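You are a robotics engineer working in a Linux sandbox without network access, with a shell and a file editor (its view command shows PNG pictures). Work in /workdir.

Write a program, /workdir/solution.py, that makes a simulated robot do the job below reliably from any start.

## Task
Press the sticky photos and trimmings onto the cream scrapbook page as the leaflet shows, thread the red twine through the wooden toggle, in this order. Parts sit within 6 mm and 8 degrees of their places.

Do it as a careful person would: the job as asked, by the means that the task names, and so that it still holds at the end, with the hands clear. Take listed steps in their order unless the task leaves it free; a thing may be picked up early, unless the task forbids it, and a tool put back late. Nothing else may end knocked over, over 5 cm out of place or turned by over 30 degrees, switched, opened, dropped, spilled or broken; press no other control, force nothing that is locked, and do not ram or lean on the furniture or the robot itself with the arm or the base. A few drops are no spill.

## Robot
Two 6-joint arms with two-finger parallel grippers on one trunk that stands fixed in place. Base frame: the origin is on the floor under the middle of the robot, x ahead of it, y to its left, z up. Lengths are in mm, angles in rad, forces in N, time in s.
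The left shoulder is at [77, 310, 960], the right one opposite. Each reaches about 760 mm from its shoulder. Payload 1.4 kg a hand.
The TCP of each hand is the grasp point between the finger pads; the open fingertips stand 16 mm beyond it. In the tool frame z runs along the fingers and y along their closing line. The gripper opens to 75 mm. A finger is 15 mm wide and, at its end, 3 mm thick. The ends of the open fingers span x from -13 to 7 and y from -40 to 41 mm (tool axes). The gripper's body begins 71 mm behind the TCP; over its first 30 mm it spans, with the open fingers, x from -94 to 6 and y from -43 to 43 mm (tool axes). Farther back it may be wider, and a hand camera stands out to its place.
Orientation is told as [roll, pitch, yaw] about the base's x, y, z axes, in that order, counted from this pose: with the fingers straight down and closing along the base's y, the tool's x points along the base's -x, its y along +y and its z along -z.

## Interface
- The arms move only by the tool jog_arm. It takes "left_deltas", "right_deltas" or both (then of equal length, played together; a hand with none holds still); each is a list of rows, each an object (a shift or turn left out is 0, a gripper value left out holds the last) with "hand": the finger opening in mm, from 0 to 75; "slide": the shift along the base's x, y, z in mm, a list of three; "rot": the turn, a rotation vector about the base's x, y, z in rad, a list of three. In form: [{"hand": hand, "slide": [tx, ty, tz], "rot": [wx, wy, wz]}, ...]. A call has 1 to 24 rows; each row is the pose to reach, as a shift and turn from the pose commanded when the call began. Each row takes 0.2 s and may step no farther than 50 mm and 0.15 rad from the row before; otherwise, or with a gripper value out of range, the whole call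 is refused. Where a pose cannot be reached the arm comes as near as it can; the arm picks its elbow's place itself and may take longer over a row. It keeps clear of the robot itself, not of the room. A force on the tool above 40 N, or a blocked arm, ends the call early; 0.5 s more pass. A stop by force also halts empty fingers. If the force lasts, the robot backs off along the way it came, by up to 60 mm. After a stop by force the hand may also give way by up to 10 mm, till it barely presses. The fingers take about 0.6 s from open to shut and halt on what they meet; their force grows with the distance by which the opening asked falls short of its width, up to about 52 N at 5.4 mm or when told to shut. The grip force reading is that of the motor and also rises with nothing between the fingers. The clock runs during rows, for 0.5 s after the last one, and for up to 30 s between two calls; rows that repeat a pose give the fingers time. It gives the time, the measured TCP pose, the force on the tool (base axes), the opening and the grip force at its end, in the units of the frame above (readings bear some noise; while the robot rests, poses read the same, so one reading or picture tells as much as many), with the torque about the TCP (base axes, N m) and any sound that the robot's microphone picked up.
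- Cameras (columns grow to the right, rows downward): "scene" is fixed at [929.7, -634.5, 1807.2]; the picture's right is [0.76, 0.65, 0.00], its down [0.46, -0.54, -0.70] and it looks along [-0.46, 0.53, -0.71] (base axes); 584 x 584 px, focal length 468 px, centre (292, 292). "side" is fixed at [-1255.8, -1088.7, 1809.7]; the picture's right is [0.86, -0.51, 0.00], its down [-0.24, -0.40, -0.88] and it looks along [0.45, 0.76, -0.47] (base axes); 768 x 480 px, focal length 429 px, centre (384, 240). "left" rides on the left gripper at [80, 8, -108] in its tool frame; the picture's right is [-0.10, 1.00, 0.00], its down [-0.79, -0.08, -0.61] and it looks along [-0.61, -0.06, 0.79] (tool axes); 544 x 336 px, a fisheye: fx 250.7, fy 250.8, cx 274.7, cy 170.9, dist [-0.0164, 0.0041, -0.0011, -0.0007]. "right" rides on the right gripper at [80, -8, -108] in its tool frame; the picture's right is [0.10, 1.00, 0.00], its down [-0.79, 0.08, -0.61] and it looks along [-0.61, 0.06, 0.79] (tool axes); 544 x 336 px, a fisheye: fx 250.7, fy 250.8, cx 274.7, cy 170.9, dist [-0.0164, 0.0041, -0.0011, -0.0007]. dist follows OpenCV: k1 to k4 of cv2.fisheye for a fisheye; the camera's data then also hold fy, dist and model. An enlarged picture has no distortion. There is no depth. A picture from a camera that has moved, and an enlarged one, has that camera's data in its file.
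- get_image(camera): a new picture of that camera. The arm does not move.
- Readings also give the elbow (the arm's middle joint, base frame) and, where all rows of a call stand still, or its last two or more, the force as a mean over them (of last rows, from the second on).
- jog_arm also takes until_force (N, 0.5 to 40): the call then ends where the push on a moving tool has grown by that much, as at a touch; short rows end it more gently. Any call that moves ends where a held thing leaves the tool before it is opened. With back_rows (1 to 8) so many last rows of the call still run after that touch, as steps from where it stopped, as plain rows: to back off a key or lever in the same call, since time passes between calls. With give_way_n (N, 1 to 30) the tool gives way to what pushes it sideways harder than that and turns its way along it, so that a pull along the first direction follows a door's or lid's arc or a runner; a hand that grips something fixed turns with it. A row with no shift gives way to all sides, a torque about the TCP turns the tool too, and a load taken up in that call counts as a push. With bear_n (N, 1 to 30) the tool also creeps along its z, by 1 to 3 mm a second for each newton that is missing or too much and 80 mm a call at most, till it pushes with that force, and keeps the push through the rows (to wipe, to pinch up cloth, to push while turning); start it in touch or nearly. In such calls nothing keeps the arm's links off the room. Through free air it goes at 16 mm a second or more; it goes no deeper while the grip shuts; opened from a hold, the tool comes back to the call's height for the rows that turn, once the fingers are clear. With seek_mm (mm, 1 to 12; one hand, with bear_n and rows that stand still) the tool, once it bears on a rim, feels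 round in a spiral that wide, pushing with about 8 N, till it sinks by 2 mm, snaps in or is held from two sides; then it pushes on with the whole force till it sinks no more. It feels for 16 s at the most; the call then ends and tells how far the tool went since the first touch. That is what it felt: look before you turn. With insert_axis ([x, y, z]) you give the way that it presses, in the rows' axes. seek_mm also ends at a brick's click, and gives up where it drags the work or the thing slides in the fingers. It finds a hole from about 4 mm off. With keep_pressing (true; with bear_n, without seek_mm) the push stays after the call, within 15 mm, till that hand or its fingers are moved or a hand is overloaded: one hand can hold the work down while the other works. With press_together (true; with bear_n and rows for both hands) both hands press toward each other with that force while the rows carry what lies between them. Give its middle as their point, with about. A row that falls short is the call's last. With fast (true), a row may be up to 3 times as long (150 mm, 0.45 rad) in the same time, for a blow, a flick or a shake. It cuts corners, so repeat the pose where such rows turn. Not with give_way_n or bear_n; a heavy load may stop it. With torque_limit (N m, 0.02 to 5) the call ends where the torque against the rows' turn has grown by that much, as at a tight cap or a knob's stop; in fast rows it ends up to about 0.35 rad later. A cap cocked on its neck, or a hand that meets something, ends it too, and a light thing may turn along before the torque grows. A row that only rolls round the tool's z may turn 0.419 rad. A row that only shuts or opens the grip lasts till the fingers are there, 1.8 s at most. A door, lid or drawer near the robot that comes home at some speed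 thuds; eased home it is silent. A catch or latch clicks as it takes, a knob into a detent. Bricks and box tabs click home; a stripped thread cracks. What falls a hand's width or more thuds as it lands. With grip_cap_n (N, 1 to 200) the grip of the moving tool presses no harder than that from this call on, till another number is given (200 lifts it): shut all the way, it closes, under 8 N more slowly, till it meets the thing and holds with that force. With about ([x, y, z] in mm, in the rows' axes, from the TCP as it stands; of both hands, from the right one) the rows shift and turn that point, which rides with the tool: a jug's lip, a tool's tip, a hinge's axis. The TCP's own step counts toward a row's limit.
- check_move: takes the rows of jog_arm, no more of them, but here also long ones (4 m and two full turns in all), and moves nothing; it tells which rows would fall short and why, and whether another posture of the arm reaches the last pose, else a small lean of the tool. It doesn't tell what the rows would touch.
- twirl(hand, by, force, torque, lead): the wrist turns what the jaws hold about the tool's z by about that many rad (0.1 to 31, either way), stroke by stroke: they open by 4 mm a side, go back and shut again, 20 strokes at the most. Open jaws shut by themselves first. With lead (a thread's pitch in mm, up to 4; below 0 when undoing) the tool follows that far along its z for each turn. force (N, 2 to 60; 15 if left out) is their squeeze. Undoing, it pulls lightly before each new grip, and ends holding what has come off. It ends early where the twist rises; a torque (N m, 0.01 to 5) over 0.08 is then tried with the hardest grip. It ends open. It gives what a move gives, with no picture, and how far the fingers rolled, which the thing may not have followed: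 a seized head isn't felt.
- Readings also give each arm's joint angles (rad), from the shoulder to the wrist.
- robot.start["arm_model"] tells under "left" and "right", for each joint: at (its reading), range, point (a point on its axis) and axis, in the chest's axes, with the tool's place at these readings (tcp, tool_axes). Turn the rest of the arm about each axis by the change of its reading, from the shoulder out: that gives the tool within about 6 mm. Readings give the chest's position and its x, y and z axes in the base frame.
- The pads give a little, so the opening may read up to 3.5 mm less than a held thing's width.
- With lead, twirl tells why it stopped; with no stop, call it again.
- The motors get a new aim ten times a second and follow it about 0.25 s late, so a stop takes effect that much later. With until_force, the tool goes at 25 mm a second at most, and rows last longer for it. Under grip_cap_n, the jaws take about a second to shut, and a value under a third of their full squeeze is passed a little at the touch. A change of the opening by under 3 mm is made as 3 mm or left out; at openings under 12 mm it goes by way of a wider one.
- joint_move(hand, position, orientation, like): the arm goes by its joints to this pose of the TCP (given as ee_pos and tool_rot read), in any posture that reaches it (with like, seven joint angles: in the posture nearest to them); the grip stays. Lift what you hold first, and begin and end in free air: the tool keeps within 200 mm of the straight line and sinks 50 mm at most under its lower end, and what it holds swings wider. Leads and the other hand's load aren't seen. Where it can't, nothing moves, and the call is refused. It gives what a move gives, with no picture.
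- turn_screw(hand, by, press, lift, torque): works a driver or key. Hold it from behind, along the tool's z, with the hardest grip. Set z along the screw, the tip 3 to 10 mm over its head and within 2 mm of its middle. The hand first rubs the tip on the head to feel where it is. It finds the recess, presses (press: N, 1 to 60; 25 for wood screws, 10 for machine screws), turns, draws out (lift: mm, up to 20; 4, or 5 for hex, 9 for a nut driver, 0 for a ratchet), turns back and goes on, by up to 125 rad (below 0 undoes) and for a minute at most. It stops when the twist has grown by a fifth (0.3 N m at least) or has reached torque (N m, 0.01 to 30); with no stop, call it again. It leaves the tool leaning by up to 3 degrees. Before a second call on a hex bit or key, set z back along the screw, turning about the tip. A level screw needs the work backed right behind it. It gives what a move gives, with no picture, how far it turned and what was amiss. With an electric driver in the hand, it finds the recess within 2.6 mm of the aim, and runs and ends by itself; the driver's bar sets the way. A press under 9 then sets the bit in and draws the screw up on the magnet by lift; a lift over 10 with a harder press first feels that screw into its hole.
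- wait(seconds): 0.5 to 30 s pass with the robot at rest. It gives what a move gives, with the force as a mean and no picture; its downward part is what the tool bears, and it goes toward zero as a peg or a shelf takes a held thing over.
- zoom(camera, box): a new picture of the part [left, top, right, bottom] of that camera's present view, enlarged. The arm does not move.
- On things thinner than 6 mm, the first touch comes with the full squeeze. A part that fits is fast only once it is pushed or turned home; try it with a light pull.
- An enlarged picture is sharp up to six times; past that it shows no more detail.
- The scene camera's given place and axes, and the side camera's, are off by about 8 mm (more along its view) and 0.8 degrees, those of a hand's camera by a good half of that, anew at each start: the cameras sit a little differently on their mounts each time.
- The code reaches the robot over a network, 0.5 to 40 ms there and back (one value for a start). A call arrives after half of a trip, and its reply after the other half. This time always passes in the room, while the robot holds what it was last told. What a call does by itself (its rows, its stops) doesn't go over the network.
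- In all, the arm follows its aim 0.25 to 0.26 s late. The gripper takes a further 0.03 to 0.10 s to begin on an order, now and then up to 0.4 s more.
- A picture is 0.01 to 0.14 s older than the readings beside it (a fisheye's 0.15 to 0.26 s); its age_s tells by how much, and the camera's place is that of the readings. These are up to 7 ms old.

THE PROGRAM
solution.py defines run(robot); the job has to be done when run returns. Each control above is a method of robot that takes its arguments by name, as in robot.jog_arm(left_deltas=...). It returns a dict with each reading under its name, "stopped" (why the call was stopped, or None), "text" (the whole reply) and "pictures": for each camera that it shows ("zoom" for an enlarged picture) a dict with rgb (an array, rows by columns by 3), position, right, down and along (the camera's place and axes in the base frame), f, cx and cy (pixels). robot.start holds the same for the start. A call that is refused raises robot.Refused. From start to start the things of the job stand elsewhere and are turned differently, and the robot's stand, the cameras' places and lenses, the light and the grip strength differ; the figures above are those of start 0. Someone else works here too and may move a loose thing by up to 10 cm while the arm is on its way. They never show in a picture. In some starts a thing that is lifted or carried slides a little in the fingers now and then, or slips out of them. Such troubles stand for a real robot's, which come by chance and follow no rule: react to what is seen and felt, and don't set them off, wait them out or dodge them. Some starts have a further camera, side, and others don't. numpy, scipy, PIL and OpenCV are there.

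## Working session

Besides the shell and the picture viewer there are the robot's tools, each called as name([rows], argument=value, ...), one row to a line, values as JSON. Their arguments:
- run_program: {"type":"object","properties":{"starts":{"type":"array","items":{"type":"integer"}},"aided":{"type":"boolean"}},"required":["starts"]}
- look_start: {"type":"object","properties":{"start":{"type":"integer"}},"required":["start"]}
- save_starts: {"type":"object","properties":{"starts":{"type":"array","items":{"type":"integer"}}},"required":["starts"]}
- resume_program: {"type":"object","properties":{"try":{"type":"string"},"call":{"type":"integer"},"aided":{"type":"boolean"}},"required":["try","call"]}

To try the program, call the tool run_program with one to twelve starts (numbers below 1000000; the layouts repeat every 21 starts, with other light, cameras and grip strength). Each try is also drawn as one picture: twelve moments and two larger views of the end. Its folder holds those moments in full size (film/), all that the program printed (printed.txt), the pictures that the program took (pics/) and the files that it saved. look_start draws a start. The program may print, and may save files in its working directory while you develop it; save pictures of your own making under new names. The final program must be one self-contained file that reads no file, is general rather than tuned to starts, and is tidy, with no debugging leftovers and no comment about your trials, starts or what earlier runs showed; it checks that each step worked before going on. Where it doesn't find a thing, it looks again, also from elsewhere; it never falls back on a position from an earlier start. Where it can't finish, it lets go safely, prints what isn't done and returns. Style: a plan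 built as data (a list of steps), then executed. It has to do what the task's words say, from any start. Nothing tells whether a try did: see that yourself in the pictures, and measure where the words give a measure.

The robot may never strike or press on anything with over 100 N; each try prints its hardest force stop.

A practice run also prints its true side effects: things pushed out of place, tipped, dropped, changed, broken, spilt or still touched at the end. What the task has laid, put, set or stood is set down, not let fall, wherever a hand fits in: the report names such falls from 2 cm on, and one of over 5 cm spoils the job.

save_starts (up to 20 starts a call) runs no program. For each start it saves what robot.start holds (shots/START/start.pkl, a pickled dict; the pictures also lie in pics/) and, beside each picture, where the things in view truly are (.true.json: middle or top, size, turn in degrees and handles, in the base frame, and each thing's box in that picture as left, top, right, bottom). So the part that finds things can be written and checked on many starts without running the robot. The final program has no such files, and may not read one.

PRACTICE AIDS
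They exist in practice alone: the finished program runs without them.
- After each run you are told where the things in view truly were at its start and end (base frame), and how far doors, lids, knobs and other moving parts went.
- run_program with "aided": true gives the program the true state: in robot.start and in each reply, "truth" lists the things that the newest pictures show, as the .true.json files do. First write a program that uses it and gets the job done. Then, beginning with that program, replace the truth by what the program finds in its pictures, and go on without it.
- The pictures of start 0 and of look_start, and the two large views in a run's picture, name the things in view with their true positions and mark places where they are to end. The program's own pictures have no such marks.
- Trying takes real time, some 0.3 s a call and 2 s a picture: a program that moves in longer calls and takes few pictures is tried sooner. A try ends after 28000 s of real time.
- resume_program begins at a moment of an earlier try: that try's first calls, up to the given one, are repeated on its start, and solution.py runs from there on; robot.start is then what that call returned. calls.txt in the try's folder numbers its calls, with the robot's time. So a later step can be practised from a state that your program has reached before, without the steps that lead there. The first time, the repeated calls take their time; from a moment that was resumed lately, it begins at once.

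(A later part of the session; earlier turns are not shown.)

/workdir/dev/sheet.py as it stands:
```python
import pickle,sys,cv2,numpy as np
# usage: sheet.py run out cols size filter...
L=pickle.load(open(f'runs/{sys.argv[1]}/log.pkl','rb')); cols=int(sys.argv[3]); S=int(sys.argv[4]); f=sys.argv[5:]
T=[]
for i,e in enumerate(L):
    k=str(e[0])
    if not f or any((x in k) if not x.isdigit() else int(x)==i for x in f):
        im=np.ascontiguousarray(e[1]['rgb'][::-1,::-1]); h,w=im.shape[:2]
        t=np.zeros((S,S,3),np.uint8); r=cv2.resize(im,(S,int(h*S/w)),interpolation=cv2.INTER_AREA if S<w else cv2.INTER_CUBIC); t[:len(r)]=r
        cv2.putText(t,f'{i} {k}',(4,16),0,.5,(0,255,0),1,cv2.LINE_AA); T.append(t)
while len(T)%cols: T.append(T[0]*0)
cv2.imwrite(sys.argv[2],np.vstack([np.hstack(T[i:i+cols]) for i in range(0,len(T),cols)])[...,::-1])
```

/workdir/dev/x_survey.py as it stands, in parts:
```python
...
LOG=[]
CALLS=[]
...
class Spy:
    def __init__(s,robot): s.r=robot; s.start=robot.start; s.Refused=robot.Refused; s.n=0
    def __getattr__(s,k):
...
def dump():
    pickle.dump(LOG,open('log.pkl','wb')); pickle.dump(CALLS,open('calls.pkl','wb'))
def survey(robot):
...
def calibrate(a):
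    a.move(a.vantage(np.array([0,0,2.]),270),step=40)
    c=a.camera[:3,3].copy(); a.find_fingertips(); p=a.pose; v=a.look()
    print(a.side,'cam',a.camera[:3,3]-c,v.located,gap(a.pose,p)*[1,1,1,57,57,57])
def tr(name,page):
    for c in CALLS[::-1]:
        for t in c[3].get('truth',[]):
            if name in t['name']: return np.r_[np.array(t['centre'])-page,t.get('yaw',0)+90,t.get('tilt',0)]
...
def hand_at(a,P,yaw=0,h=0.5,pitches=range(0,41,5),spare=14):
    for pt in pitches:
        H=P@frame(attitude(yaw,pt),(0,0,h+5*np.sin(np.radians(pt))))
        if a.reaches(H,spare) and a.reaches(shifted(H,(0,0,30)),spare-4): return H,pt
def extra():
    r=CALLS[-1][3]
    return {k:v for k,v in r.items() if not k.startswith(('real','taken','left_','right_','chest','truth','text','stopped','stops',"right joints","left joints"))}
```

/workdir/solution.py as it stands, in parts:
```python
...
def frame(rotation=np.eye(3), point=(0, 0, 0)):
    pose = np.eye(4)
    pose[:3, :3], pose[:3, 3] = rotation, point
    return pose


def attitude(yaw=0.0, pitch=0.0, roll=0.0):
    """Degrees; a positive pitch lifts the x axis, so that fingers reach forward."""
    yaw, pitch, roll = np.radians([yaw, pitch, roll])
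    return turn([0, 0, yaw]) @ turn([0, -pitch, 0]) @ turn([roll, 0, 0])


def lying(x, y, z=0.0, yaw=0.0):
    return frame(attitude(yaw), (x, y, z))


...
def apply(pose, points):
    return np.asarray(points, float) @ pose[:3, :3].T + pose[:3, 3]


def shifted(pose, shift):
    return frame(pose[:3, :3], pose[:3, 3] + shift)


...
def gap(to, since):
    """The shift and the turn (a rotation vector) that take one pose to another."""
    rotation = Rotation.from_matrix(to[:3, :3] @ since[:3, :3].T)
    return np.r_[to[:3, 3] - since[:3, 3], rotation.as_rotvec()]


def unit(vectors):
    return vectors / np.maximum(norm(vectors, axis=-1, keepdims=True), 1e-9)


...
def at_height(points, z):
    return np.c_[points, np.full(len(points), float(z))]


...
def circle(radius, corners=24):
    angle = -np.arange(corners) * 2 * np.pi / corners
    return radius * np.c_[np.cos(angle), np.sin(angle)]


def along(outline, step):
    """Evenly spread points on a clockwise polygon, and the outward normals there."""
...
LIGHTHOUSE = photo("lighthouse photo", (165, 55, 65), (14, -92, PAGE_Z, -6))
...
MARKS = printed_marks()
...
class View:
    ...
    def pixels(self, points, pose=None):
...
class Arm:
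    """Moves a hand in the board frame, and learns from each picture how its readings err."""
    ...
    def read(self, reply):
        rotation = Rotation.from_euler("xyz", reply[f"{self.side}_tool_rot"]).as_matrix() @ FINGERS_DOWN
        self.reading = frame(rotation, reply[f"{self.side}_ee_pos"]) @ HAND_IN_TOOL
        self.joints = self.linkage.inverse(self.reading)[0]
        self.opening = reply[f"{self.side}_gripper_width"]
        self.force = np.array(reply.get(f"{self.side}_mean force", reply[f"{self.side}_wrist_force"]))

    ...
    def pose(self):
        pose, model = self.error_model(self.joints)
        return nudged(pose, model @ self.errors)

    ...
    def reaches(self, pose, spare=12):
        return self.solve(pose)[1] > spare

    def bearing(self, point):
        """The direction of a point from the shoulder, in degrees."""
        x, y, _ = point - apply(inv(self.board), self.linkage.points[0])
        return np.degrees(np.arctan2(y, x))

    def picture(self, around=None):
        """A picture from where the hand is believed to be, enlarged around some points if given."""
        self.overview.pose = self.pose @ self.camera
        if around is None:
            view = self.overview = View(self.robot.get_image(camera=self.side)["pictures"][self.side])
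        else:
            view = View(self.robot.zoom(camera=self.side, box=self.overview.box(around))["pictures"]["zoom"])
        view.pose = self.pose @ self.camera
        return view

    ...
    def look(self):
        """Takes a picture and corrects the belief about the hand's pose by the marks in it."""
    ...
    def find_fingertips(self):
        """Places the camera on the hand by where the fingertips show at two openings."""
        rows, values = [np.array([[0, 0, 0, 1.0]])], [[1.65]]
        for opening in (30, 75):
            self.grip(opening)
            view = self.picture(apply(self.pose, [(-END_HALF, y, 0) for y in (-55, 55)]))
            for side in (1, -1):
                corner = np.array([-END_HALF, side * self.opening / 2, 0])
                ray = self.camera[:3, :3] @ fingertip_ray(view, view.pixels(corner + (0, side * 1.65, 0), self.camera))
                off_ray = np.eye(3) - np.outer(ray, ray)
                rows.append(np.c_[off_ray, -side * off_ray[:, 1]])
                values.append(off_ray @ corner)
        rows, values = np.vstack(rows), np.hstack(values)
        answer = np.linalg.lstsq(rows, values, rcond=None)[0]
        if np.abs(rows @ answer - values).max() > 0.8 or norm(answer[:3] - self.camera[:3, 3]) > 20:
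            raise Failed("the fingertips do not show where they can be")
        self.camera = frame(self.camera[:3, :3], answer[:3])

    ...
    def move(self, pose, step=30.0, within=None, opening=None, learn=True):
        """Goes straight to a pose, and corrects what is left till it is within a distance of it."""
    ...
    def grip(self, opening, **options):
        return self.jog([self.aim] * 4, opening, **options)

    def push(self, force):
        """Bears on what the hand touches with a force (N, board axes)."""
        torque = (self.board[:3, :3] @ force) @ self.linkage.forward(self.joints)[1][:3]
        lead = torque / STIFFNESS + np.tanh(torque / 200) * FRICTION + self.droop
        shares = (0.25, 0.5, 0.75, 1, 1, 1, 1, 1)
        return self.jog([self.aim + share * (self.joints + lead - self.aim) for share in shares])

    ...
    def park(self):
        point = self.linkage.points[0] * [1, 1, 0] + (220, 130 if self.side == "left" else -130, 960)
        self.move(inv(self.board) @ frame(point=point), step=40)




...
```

run_program(starts=[0], aided=true)

```text
start 0: the program ran to its end; ended at 51 s after 48 calls; force stops 0; side effects: sp green is still touched; picture: runs/017_start0/film.png
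truly, at the start (base frame, mm): big wheel photo middle [595.0, 95.0, 766.0], turned -90.0 degrees; pier photo middle [595.0, -335.0, 766.0], turned -90.0 degrees; lighthouse photo middle [595.0, 190.0, 766.0], turned -90.0 degrees; title banner middle [500.0, 150.0, 766.0], turned -90.0 degrees; journaling tag middle [405.0, -420.0, 766.0], turned -90.0 degrees; fair ticket middle [610.0, -430.0, 766.0], turned -90.0 degrees; pink heart middle [534.0, -425.0, 766.0], turned -90.0 degrees; yellow star middle [493.0, -335.0, 766.0], turned -90.0 degrees; stitched green button middle [405.0, -325.0, 766.0], turned -90.0 degrees; stitched blue button middle [420.0, 190.0, 766.0], turned -90.0 degrees; wooden toggle middle [420.0, 100.0, 772.0], turned -90.0 degrees; red twine middle [612.0, 362.0, 745.0]
truly, at the end (base frame, mm): big wheel photo middle [595.0, 95.0, 766.0], turned -90.0 degrees; pier photo middle [595.0, -335.0, 766.0], turned -90.0 degrees; lighthouse photo middle [595.0, 190.0, 766.0], turned -90.0 degrees; title banner middle [500.0, 150.0, 766.0], turned -90.0 degrees; journaling tag middle [405.0, -420.0, 766.0], turned -90.0 degrees; fair ticket middle [610.0, -430.0, 766.0], turned -90.0 degrees; pink heart middle [534.0, -425.0, 766.0], turned -90.0 degrees; yellow star middle [493.0, -335.0, 766.0], turned -90.0 degrees; stitched green button middle [386.0, -103.0, 760.0], turned -89.0 degrees; stitched blue button middle [420.0, 190.0, 766.0], turned -90.0 degrees; wooden toggle middle [420.0, 100.0, 772.0], turned -90.0 degrees; red twine middle [612.0, 362.0, 745.0]; scrapbook page middle [495.0, -119.0, 755.0], turned -90.0 degrees; black project board middle [495.0, -120.0, 751.0], turned -90.0 degrees
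board [13. -8. 26.] 0.0 [ 9.8 -2.1 12.6] -0.012961273270583318
right cam [-4.3 -0.1  5.3] True [12.  -2.2 14.  -1.  -1.   3.3]
45 450 [117.2   8.3  83. ]
21 down [ -89.6 -205.5    9.4] 47.7 0.1 F [ 0.7 -0.1  0.6] [ -90. -205.   12.    0.    0.] 
22 shut [ -91.4 -205.3    7.7] 27.1 12.9 F [ 0.1 -0.1  0.8] [ -90. -205.   12.    0.    0.] 
29 set [-111.5    0.2    5.1] 27.1 13.5 F [-0.3 -0.3  0.8] [-110.   -1.   10.    0.    0.] 
37 push [-114.    -1.     8.8] 0.6 0.1 F [ 1.2  1.  18.8] [-110.   -1.    6.    0.    0.] 
38 wait [-114.    -1.     8.8] 0.6 0.0 F [ 1.2  1.  18.8] [-110.   -1.    6.    0.    0.] 
43 nudge -18 [-113.5  -19.1    3.6] 0.6 0.0 F [-2.3 -0.9  0.5] [-110.   -1.    6.    0.    0.] 
44 nudge -14 [-113.4  -17.4    4.1] 0.6 0.0 F [-1.4 -0.9 -0.2] [-110.    0.    6.    0.    0.] 
45 nudge -10 [-112.7  -12.5    4. ] 0.6 0.1 F [-1.3 -0.7 -0.7] [-110.    5.    6.    1.    0.] 
46 nudge -6 [-112.2   -8.1    4.3] 0.6 0.0 F [-0.7 -1.4  0.3] [-110.    9.    6.    1.    0.] 
47 nudge -2 [-112.5   -4.3    3.9] 0.6 0.0 F [-1.3 -0.8  0.1] [-110.   13.    6.    1.    0.] 
48 nudge 2 [-111.8   -0.3    4.2] 0.6 0.0 F [-0.8 -1.4  0.7] [-109.   17.    6.    1.    0.]
```

```bash
cd /workdir; cat runs/017_start0/progress.txt | awk '{printf "%s:%s:%s ", $1,substr($2,1,3),substr($4,6)}'
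```

```text
1:jog:0.9 2:jog:0.8 3:get:0.9 4:zoo:1.4 5:jog:1.8 6:jog:1.1 7:zoo:1.6 8:jog:1.3 9:zoo:1.1 10:get:1.0 11:jog:2.1 12:get:1.1 13:zoo:0.9 14:zoo:0.7 15:zoo:1.9 16:zoo:1.1 17:jog:1.9 18:jog:1.9 19:get:1.3 20:jog:1.0 21:jog:0.7 22:jog:2.4 23:jog:1.7 24:jog:2.7 25:get:1.1 26:jog:1.2 27:jog:0.9 28:jog:1.0 29:jog:1.6 30:jog:1.3 31:jog:0.7 32:jog:1.4 33:jog:1.0 34:jog:1.3 35:jog:0.6 36:jog:1.1 37:jog:3.0 38:wai:5.2 39:jog:1.9 40:jog:1.2 41:jog:0.8 42:jog:0.8 43:jog:0.8 44:jog:1.7 45:jog:1.2 46:jog:1.4 47:jog:1.3 48:jog:1.2 
```

```bash
cd /workdir; python3 dev/sheet.py 017_start0 pics/s.png 2 700 "leaf zoom"
```

```text
(no output)
```

View /workdir/pics/s.png

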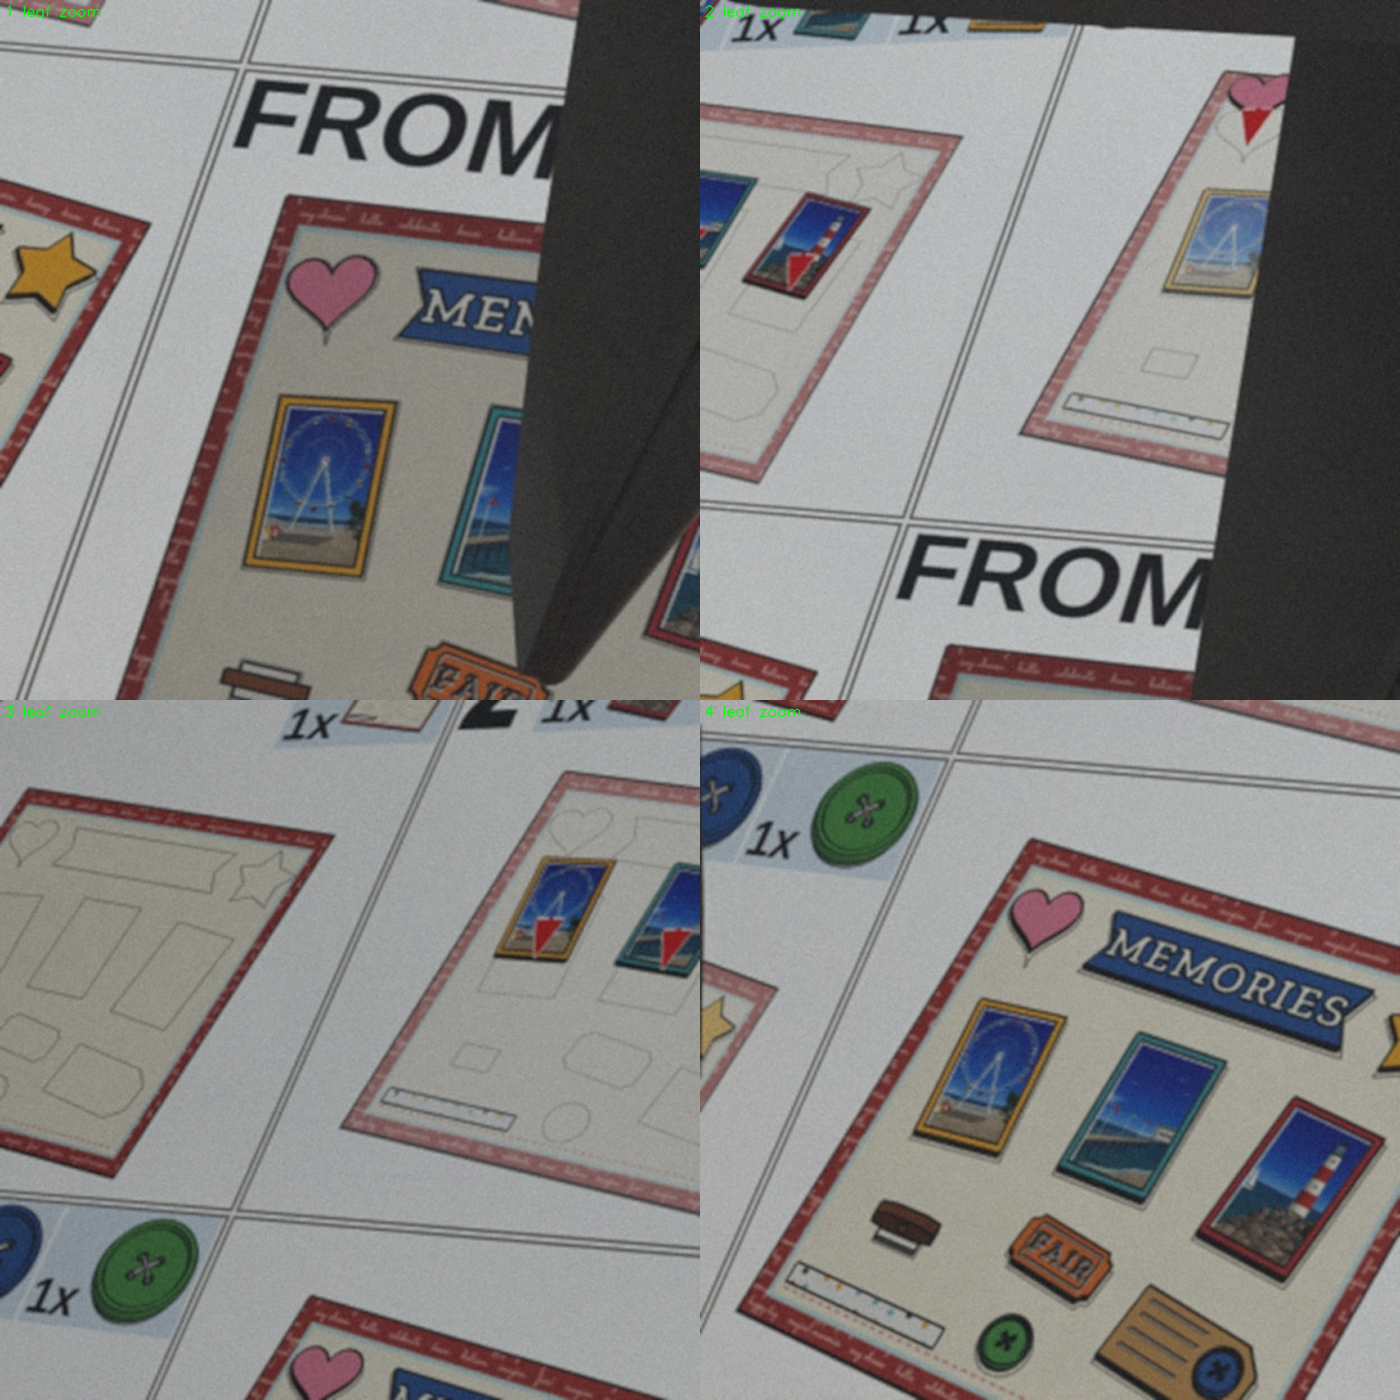

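```bash
cd /workdir && python3 -c "
import json,glob
for s in (15,2,5,7):
  for f in glob.glob(f'shots/{s}/pics/*true.json'):
    for t in json.load(open(f))['things']:
        if 'leaf' in t['name']: print(s,f[-18:],t)
"; cat > dev/x3.py <<'EOF'
def run(robot):
    robot=Spy(robot)
    try: main(robot)
    finally: dump()
def main(robot):
    arms,page,z=survey(robot)
    a=arms['left']; calibrate(a)
    name='lighthouse'
    def say(s): print(robot.n,s,a.pose[:3,3],'cmd',gap(a.command,a.reading)[:3],'F',a.force,tr(name,page),{k:v for k,v in extra().items() if k!='t'} or '',flush=True)
    P,Q,w=lying(100,310,8),lying(14,-92,2,-6),72
    H,pt=hand_at(a,P,h=2.5,pitches=[30],yaw=0)
    a.move(shifted(H,(0,0,30)),opening=w); a.look()
    a.move(shifted(H,(0,0,12))); a.move(H,within=1.5); say('down')
    a.grip(0,grip_cap_n=10); say('shut')
    a.move(shifted(H,(0,0,25))); G=Q@inv(P)@H
    a.move(shifted(G,(0,0,30))); a.look()
    a.move(shifted(G,(0,0,3)),within=1.5); a.move(shifted(G,(0,0,-2)),learn=False); say('set'); a.grip(w); a.move(shifted(G,(0,0,30)))
    def nudge(y0,sg):
        t=tr(name,page); T=hand_at(a,lying(t[0],t[1]-sg*y0,7,-6),h=0)[0]
        a.move(shifted(T,(0,0,20)),opening=0); a.grip(0); a.move(T,within=1.5)
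        for y in (3,6,9,12):
            a.move(shifted(T,(0,sg*y,0)),learn=False); say('nudge %d'%y)
            if abs(tr(name,page)[1]-t[1])>1.5: break
        a.move(T); a.move(shifted(T,(0,0,25)))
    nudge(36,-1)
    t=tr(name,page); T=hand_at(a,lying(t[0],t[1],9,-30),h=0)[0]
    a.move(shifted(T,(0,0,20)),opening=0); a.move(shifted(T,(0,0,5)),within=2); a.move(shifted(T,(0,0,-1)),learn=False)
    a.push((0,0,-28)); say('push'); robot.wait(seconds=3); say('wait')
    a.move(shifted(T,(0,0,25)),learn=False)
    nudge(36,1)
    t=tr(name,page); G=lying(t[0],t[1],2,t[3])@inv(P)@H
    a.move(shifted(G,(0,0,25)),opening=w); a.grip(w); a.move(shifted(G,(0,0,10))); a.move(G,within=1.5); a.grip(0); say('held')
    for dz in(2,4,6,9):
        a.move(shifted(G,(0,0,dz)),learn=False); say('pull %d'%dz)
    a.move(shifted(G,(0,0,-1)),learn=False); a.grip(w); a.move(shifted(G,(0,0,50))); a.park()
    a=arms['right']; calibrate(a)
    L=[np.array(t['centre']) for c in CALLS for t in c[3].get('truth',[]) if 'leaf' in t['name']][-1]-page; print(L)
    L=L+(-35,-75,-60)
    R=attitude(a.bearing(L),50)
    for d in range(220,700,10):
        P=frame(R,L-R@(d*unit(attitude(pitch=-12)@-a.camera[:3,3])+a.camera[:3,3]))
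        if a.reaches(P) and P[0,3]<100: break
    print(d,P[:3,3]); a.move(P,step=40)
    v=a.picture(); LOG.append(('leaf raw',v.lens,v.pose,None))
    for dy,dz in((0,0),(0,-30),(30,0)):
        zz=a.picture(L+(0,dy,dz)+np.array([(0,y,z) for y in(-75,75) for z in(-40,40)])); LOG.append(('leaf zoom',zz.lens,zz.pose,None))
EOF
cat src/*.py dev/x_survey.py dev/x3.py > solution.py
```

```text
7 000_side.true.json {'name': 'page leaflet', 'centre': [717.0, -197.0, 873.0], 'size': [420.0, 193.0, 265.0], 'yaw': -100.0, 'tilt': 0, 'foot_top_z': [740.0, 1005.0], 'box': [600, 169, 721, 284]}
7 00_scene.true.json {'name': 'page leaflet', 'centre': [717.0, -197.0, 873.0], 'size': [420.0, 193.0, 265.0], 'yaw': -100.0, 'tilt': 0, 'foot_top_z': [740.0, 1005.0], 'box': [402, 289, 584, 517]}
7 00_right.true.json {'name': 'page leaflet', 'centre': [717.0, -197.0, 873.0], 'size': [420.0, 193.0, 265.0], 'yaw': -100.0, 'tilt': 0, 'foot_top_z': [740.0, 1005.0], 'box': [139, 187, 367, 343]}
7 000_left.true.json {'name': 'page leaflet', 'centre': [717.0, -197.0, 873.0], 'size': [420.0, 193.0, 265.0], 'yaw': -100.0, 'tilt': 0, 'foot_top_z': [740.0, 1005.0], 'box': [21, 215, 166, 360]}
```

run_program(starts=[15], aided=true)

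```text
start 15: the program crashed; ended at 98 s after 82 calls; force stops 0; side effects: none; picture: runs/018_start15/film.png
truly, at the start (base frame, mm): big wheel photo middle [545.0, 195.0, 766.0], turned -90.0 degrees; pier photo middle [545.0, -235.0, 766.0], turned -90.0 degrees; lighthouse photo middle [545.0, 290.0, 766.0], turned -90.0 degrees; title banner middle [450.0, 250.0, 766.0], turned -90.0 degrees; journaling tag middle [355.0, -320.0, 766.0], turned -90.0 degrees; fair ticket middle [560.0, -330.0, 766.0], turned -90.0 degrees; pink heart middle [484.0, -325.0, 766.0], turned -90.0 degrees; yellow star middle [442.0, -235.0, 766.0], turned -90.0 degrees; stitched green button middle [355.0, -225.0, 766.0], turned -90.0 degrees; stitched blue button middle [370.0, 290.0, 766.0], turned -90.0 degrees; wooden toggle middle [370.0, 200.0, 772.0], turned -90.0 degrees; red twine middle [562.0, 462.0, 745.0]; scrapbook page middle [445.0, -20.0, 755.0], turned -90.0 degrees; black project board middle [445.0, -20.0, 751.0], turned -90.0 degrees
truly, at the end (base frame, mm): big wheel photo middle [545.0, 195.0, 766.0], turned -90.0 degrees; pier photo middle [545.0, -235.0, 766.0], turned -90.0 degrees; lighthouse photo middle [457.0, -106.0, 759.0], turned -98.0 degrees; title banner middle [450.0, 250.0, 766.0], turned -90.0 degrees; journaling tag middle [355.0, -320.0, 766.0], turned -90.0 degrees; fair ticket middle [560.0, -330.0, 766.0], turned -90.0 degrees; pink heart middle [484.0, -325.0, 766.0], turned -90.0 degrees; yellow star middle [442.0, -235.0, 766.0], turned -90.0 degrees; stitched green button middle [355.0, -225.0, 766.0], turned -90.0 degrees; stitched blue button middle [370.0, 290.0, 766.0], turned -90.0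 degrees; wooden toggle middle [370.0, 200.0, 772.0], turned -90.0 degrees; red twine middle [562.0, 462.0, 745.0]; scrapbook page middle [445.0, -20.0, 755.0], turned -90.0 degrees; black project board middle [445.0, -20.0, 751.0], turned -90.0 degrees; page leaflet middle [790.0, 4.0, 873.0], turned -75.0 degrees
6.  -6.   0.] 
33 nudge 9 [ 12.1 -58.7   8.9] cmd [-3.4 -2.8 -7. ] F [-1.4  1.   0.6] [ 13. -89.   6.  -6.   0.] 
34 nudge 12 [ 12.3 -60.3   9.1] cmd [-3.6 -4.1 -7.3] F [-0.9  1.4  1.3] [ 13. -89.   6.  -6.   0.] 
   STOP 43 jog_arm stopped in row 6 (left hand): the arm was blocked (hand on something outside); the commanded pose is now the measured one
43 push [ 13.9 -87.4  16. ] cmd [ -8.4   0.6 -19.4] F [-3.3  3.3 28.9] [ 13. -89.   5.  -6.   0.] 
44 wait [ 13.9 -87.4  16. ] cmd [ -8.4   0.6 -19.4] F [-3.3  3.3 28.9] [ 13. -89.   6.  -6.   0.] 
55 nudge 3 [  13.9 -123.4   12.5] cmd [-3.2 -2.3 -3.9] F [ 1.5 -2.5 -0.1] [ 13. -88.   5.  -6.   0.] 
56 nudge 6 [  13.5 -120.8   12.3] cmd [-2.7 -1.7 -3.7] F [ 1.5 -3.5  0. ] [ 13. -88.   6.  -6.   0.] 
57 nudge 9 [  13.2 -119.9   12.6] cmd [-2.5  0.2 -3.9] F [ 2.  -3.1 -0.8] [ 13. -88.   6.  -6.   0.] 
58 nudge 12 [  12.  -116.5   11.9] cmd [-3.   2.3 -4.2] F [ 0.4 -2.2 -0.2] [ 13. -84.   5.  -7.   0.] 
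71 held [ 15.3 -87.8   9.6] cmd [-10.1   5.7 -26.7] F [-1.5  1.1  2.6] [ 13. -87.   5.  -8.   0.] 
72 pull 2 [ 15.4 -87.3  10.5] cmd [-3.4 -0.2 -3.7] F [ 1.5 -1.9  0.3] [ 13. -87.   6.  -8.   0.] 
73 pull 4 [ 13.6 -85.8  11.1] cmd [-1.3 -4.3  0.8] F [-0.7  0.9 -0.3] [ 11. -85.   6.  -8.   1.] 
74 pull 6 [ 12.2 -83.8  11.4] cmd [-1.7 -2.7 -1.1] F [ 1.8 -2.5  0.1] [ 10. -83.   6.  -8.   1.] 
75 pull 9 [ 12.6 -84.5  16.9] cmd [ 2.  -8.2  3.4] F [ 0.3 -0.4  0. ] [ 10. -83.  12.  -8.   1.] 
Traceback (most recent call last):
  File "solution.py", line 710, in run
    try: main(robot)
         ~~~~^^^^^^^
  File "solution.py", line 743, in main
    a=arms['right']; calibrate(a)
                     ~~~~~~~~~^^^
  File "solution.py", line 691, in calibrate
    c=a.camera[:3,3].copy(); a.find_fingertips(); p=a.pose; v=a.look()
                             ~~~~~~~~~~~~~~~~~^^
  File "solution.py", line 556, in find_fingertips
    ray = self.camera[:3, :3] @ fingertip_ray(view, view.pixels(corner + (0, side * 1.65, 0), self.camera))
                                ~~~~~~~~~~~~~^^^^^^^^^^^^^^^^^^^^^^^^^^^^^^^^^^^^^^^^^^^^^^^^^^^^^^^^^^^^^^
  File "solution.py", line 378, in fingertip_ray
    raise Failed("a fingertip does not show against the page")
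<run_path>.Failed: a fingertip does not show against the page
```

```bash
cd /workdir; head -8 runs/018_start15/printed.txt
```

```text
board [  9. -30.   6.] 0.0 [  7.9 -28.5 -12. ] -0.032461606211786495
left cam [ 4.6 -2.4 -5.5] True [  7.3 -36.7  -9.3  -2.1  -3.7  -2.9]
15 down [100.1 309.8  12.6] cmd [-5.1  1.6 -6.5] F [-0.7  0.3  0.4] [100. 310.  12.   0.   0.] 
16 shut [100.  311.2  12.1] cmd [-5.   0.3 -6.1] F [-0.5 -0.2  0.5] [100. 310.  11.   0.   0.] 
24 set [ 14.7 -92.5  10.6] cmd [ -5.6   0.1 -14.5] F [-1.4  3.4  4.2] [ 13. -89.   6.  -6.   0.] 
31 nudge 3 [ 11.3 -55.2   8.8] cmd [-2.3  0.3 -6.7] F [-0.8  1.3  0.9] [ 13. -89.   6.  -6.   0.] 
32 nudge 6 [ 11.8 -56.7   9. ] cmd [-3.  -1.6 -7. ] F [-1.7  1.8 -0.1] [ 13. -89.   6.  -6.   0.] 
33 nudge 9 [ 12.1 -58.7   8.9] cmd [-3.4 -2.8 -7. ] F [-1.4  1.   0.6] [ 13. -89.   6.  -6.   0.] 
```

View /workdir/runs/018_start15/film.png

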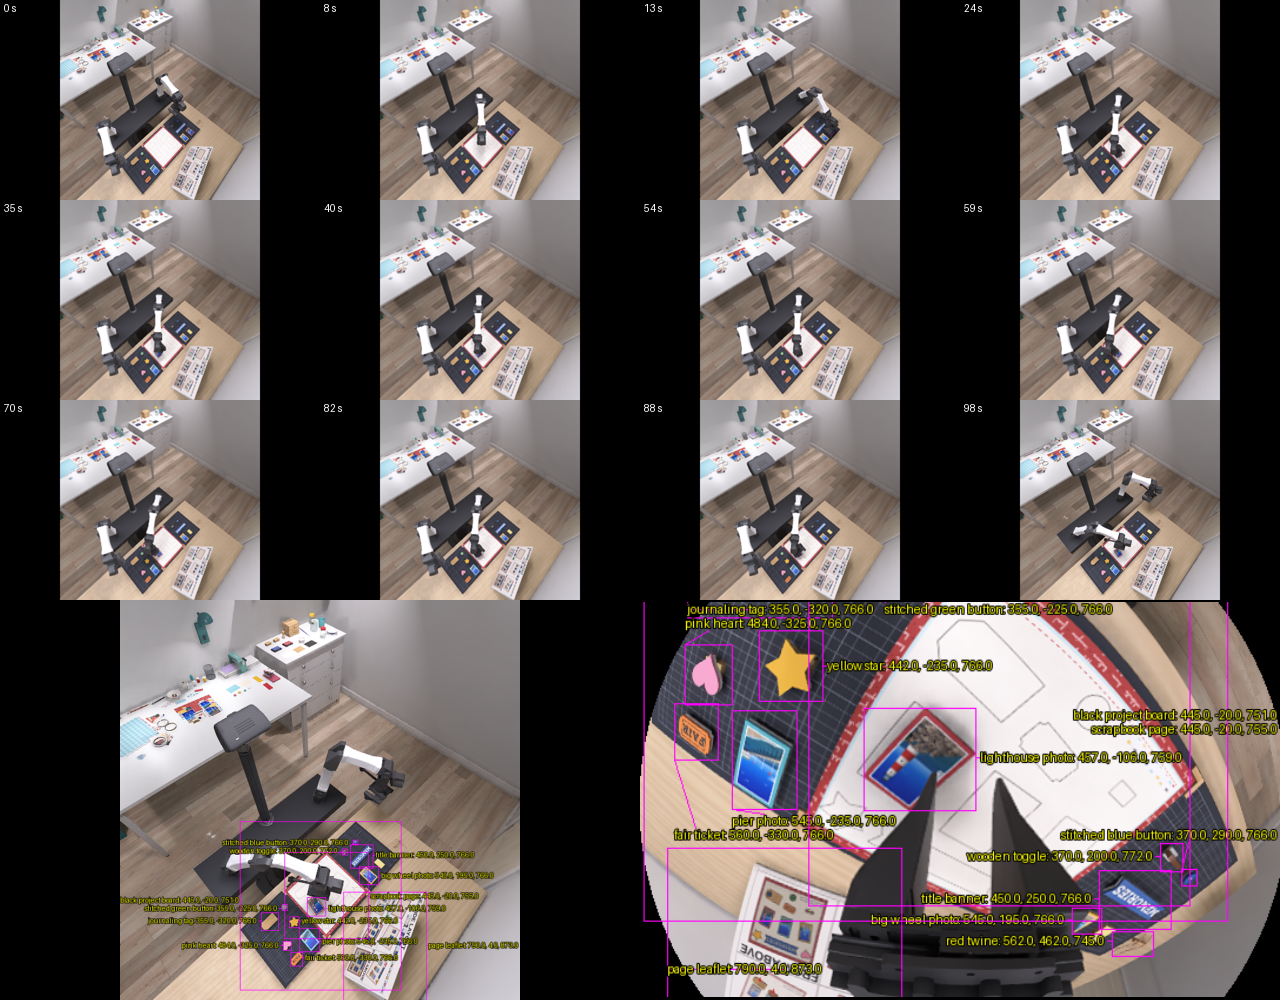

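```bash
cd /workdir; df -h . | tail -1; ls runs/018_start15/pics | grep json | tr '\n' ' '; cat runs/018_start15/pics/007_zoom.json runs/018_start15/pics/010_left.json; python3 -c "
import pickle
L=pickle.load(open('runs/017_start0/log.pkl','rb'))
for e in L[:2]: print({k:v for k,v in e[1].items() if k!='rgb'})"
```

```text
/dev/vda        252G  1.9G   80G   3% /
000_left.json 000_right.json 000_scene.json 000_side.json 003_scene.json 004_zoom.json 008_zoom.json 010_zoom.json 011_left.json 014_left.json 022_left.json 098_zoom.json {'position': array([ 476.5, -166.5,  865.8]), 'right': array([-0.3752,  0.9266, -0.0237]), 'down': array([0.1232, 0.0751, 0.9895]), 'along': array([ 0.9188,  0.3684, -0.1423]), 'f': 250.7, 'cx': 274.7, 'cy': 170.9, 'fy': 250.8, 'dist': array([-0.0164,  0.0041, -0.0011, -0.0007]), 'model': 'fisheye', 'age_s': 0.189}
{'position': array([ 476.5, -166.5,  865.8]), 'right': array([-0.3752,  0.9266, -0.0237]), 'down': array([0.1231, 0.0751, 0.9895]), 'along': array([ 0.9188,  0.3683, -0.1423]), 'f': 1828.6, 'cx': 599.6, 'cy': 259.4, 'age_s': 0.199}cat: runs/018_start15/pics/007_zoom.json: No such file or directory
cat: runs/018_start15/pics/010_left.json: No such file or directory
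```

```bash
cd /workdir; cat > dev/replay.py <<'EOF'
import pickle,glob,json,cv2,os,numpy as np
class Refused(Exception): pass
def load_pic(f):
    d=json.load(open(f)); d={k:(np.array(v) if isinstance(v,list) else v) for k,v in d.items()}
    d['rgb']=np.ascontiguousarray(cv2.imread(f[:-4]+'png')[...,::-1]); return d
class End(Exception): pass
class Replay:
    Refused=Refused
    def __init__(s,run):
        d=f'runs/{run}'; s.C=pickle.load(open(d+'/calls.pkl','rb')); s.i=0
        fs=sorted((f for f in glob.glob(d+'/pics/*.json') if 'true' not in f),key=lambda f:int(os.path.basename(f).split('_')[0]))
        first=[f for f in fs if os.path.basename(f).startswith('000_')]; s.P=[f for f in fs if f not in first]; s.p=0
        if os.path.exists(d+'/start.pkl'): s.start=pickle.load(open(d+'/start.pkl','rb'))
        else: s.start=pickle.load(open('shots/%s/start.pkl'%run.split('start')[1],'rb'))
        s.start['pictures']={os.path.basename(f)[4:-5]:load_pic(f) for f in first}
        if 'truth' not in s.start and os.path.exists('shots/%s'%run.split('start')[1]): s.start['truth']=[t for f in glob.glob('shots/%s/pics/*true.json'%run.split('start')[1]) for t in json.load(open(f))['things']]
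    def __getattr__(s,k):
        def g(**kw):
            if s.i>=len(s.C): raise End()
            n,kk,_,r=s.C[s.i]; s.i+=1
            if kk!=k: raise End(f'call {n}: recorded {kk}, asked {k}')
            r=dict(r)
            if k in('zoom','get_image'):
                r['pictures']={('zoom' if k=='zoom' else kw['camera']):load_pic(s.P[s.p])}; s.p+=1
            return r
        return g
def overlay(v,scale=2,extra=()):
    im=cv2.resize(v.rgb,None,fx=scale,fy=scale,interpolation=cv2.INTER_CUBIC)
    for pts,c in extra:
        for p in v.pixels(np.array(pts,float)):
            if abs(p).max()<5000: cv2.circle(im,tuple(int(x) for x in ((p+.5)*scale-.5)*8),8,c,-1,cv2.LINE_AA,3)
    return np.ascontiguousarray(im[::-1,::-1])
def save(name,ims,cols):
    ims=list(ims); h=max(i.shape[0] for i in ims); w=max(i.shape[1] for i in ims)
    ims=[np.pad(i,((0,h-i.shape[0]),(0,w-i.shape[1]),(0,0))) for i in ims]
    while len(ims)%cols: ims.append(ims[0]*0)
    cv2.imwrite(name,np.vstack([np.hstack(ims[i:i+cols]) for i in range(0,len(ims),cols)])[...,::-1])
EOF
sed -i "s/def __init__(s,robot): s.r=robot;/def __init__(s,robot):\n        pickle.dump({k:v for k,v in robot.start.items() if k!='pictures'},open('start.pkl','wb')); s.r=robot;/" dev/x_survey.py
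cat > dev/t7.py <<'EOF'
import sys,os; sys.path.insert(0,'dev'); from replay import *
R=Replay('018_start15')
exec(open('runs/018_start15/solution.py').read())
dump=lambda:0
V=[]; op=Arm.picture
def pic(a,around=None):
    v=op(a,around); V.append((v,a,a.pose,a.opening)); return v
Arm.picture=pic
os.chdir('/tmp'); R.P=['/workdir/'+p for p in R.P]
try: run(R)
except Exception as e: print(repr(e))
os.chdir('/workdir')
a=V[0][1]
ims=[]
for v,_,P,w in V[:2]:
    v.pose=a.camera; ims.append(overlay(v,1,[([(-5,s*(w/2+y),0) for s in(1,-1) for y in(0,1.65,3.3)],(0,255,0))]))
save('pics/s.png',ims,2)
save('pics/s2.png',[overlay(v,2,[(MARKS[:,:3],(0,255,0))]) for v,*_ in V[3:5]],1)
EOF
python3 dev/t7.py | head -3
```

```text
board [  9. -30.   6.] 0.0 [  7.9 -28.5 -12. ] -0.032461606211786495
left cam [ 4.6 -2.4 -5.5] True [  7.3 -36.7  -9.3  -2.1  -3.7  -2.9]
15 down [100.1 309.8  12.6] cmd [-5.1  1.6 -6.5] F [-0.7  0.3  0.4] [100. 310.  12.   0.   0.] Exception ignored on flushing sys.stdout:
BrokenPipeError: [Errno 32] Broken pipe
```

View /workdir/pics/s.png

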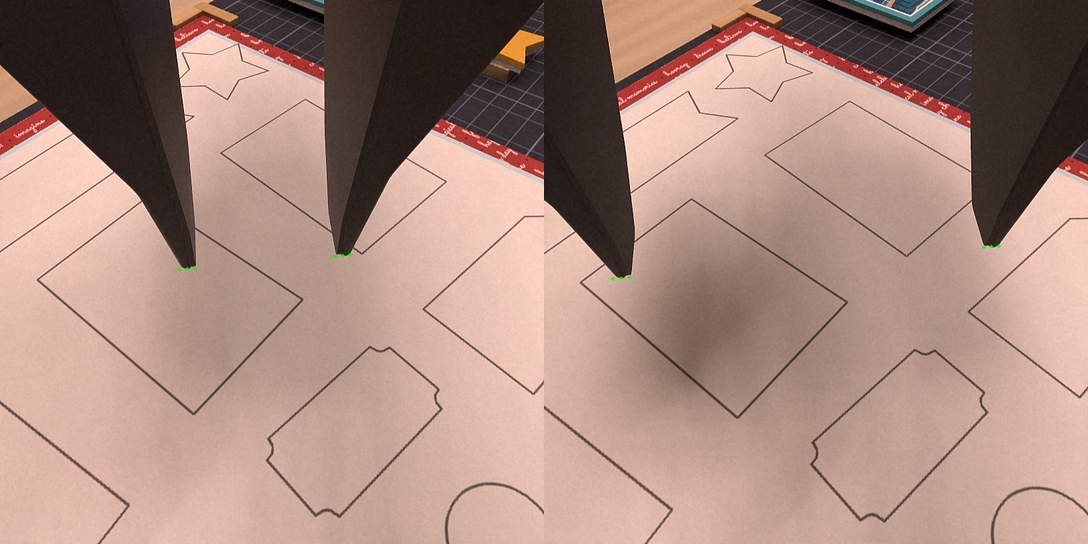

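View /workdir/pics/s2.png

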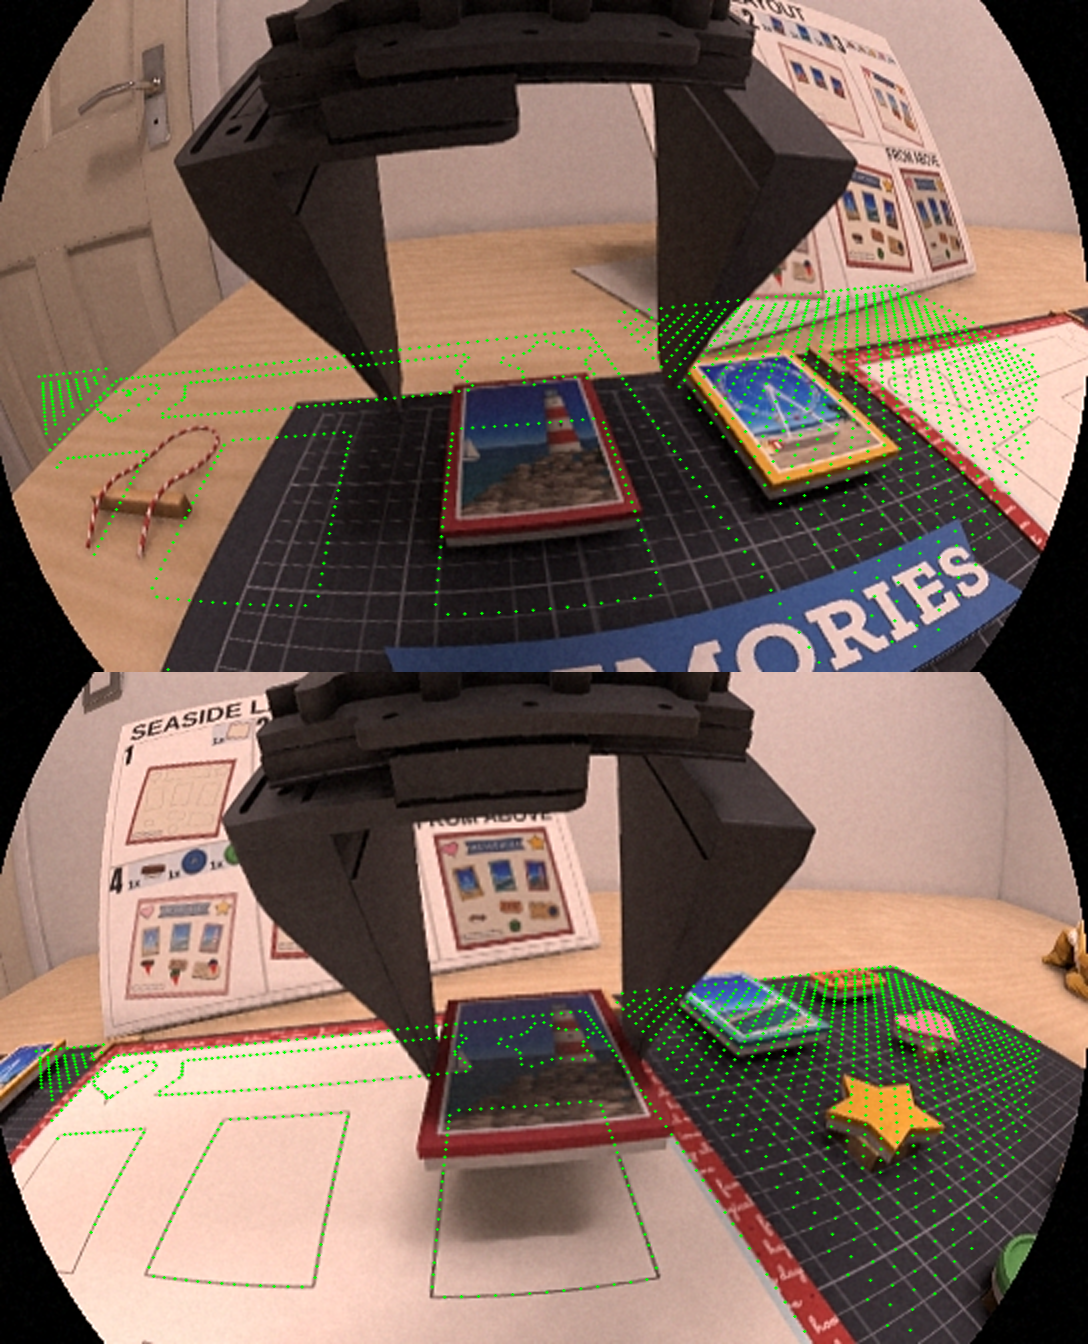

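```bash
cd /workdir; cat > dev/t7.py <<'EOF'
import sys,os; sys.path.insert(0,'dev'); from replay import *
R=Replay('018_start15')
exec(open('runs/018_start15/solution.py').read().replace("        if np.abs(rows @ answer - values).max()","        print('ans',answer,rows@answer-values)\n        if np.abs(rows @ answer - values).max()").replace('self.overview.pose = self.pose @ self.camera\n        if around is None','if around is not None: self.overview.pose = self.pose @ self.camera\n        if around is None').replace('flush=True','file=open("/dev/null","w")'))
dump=lambda:0
V=[]; op=Arm.picture
def pic(a,around=None):
    v=op(a,around); V.append((v,a,a.pose,a.opening)); return v
Arm.picture=pic
ol=Arm.look
def lk(a):
    p=a.pose; v=ol(a); print('look',v.located,gap(a.pose,p)*[1,1,1,57,57,57],a.pose[:3,3]); return v
Arm.look=lk
os.chdir('/tmp'); R.P=['/workdir/'+p for p in R.P]
try: run(R)
except Exception as e: print(repr(e))
os.chdir('/workdir')
print([v[3] for v in V])
a=V[0][1]
o=lambda P,z:apply(P,at_height(along(LIGHTHOUSE.outline,2)[0],z))
v=V[3][0]; v2=V[4][0]
H=lying(100,310,8)@frame(attitude(0,30),(0,0,5)); hand=v2.pose@inv(a.camera)
save('pics/s2.png',[overlay(v,2,[(MARKS[:,:3],(0,255,0)),(o(lying(100,310,8),7),(255,255,0))]),overlay(v2,2,[(o(hand@inv(H)@lying(100,310,8),7),(255,255,0))])],1)
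EOF
python3 dev/t7.py
```

```text
board [  9. -30.   6.] 0.0 [  7.9 -28.5 -12. ] -0.032461606211786495
ans [-72.    5.4 118.5   1.7] [ 0.   0.   0.   0.  -0.  -0.  -0.   0.1 -0.   0.1 -0.1  0.  -0.1]
look True [  7.3 -36.7  -9.3  -2.1  -3.7  -2.9] [-42.8  16.   93.4]
left cam [ 4.6 -2.4 -5.5] True [  7.3 -36.7  -9.3  -2.1  -3.7  -2.9]
look True [-13.4   0.1   2.2   0.1  -0.1  -0.4] [ 84.7 309.1  43. ]
look True [ 1.3 -1.   2.9 -0.6 -0.6 -0.1] [ 21.  -94.1  41.4]
   STOP 43 jog_arm stopped in row 6 (left hand): the arm was blocked (hand on something outside); the commanded pose is now the measured one
Failed('a fingertip does not show against the page')
[29.4, 74.5, 74.5, 74.5, 53.1, 29.9]
```

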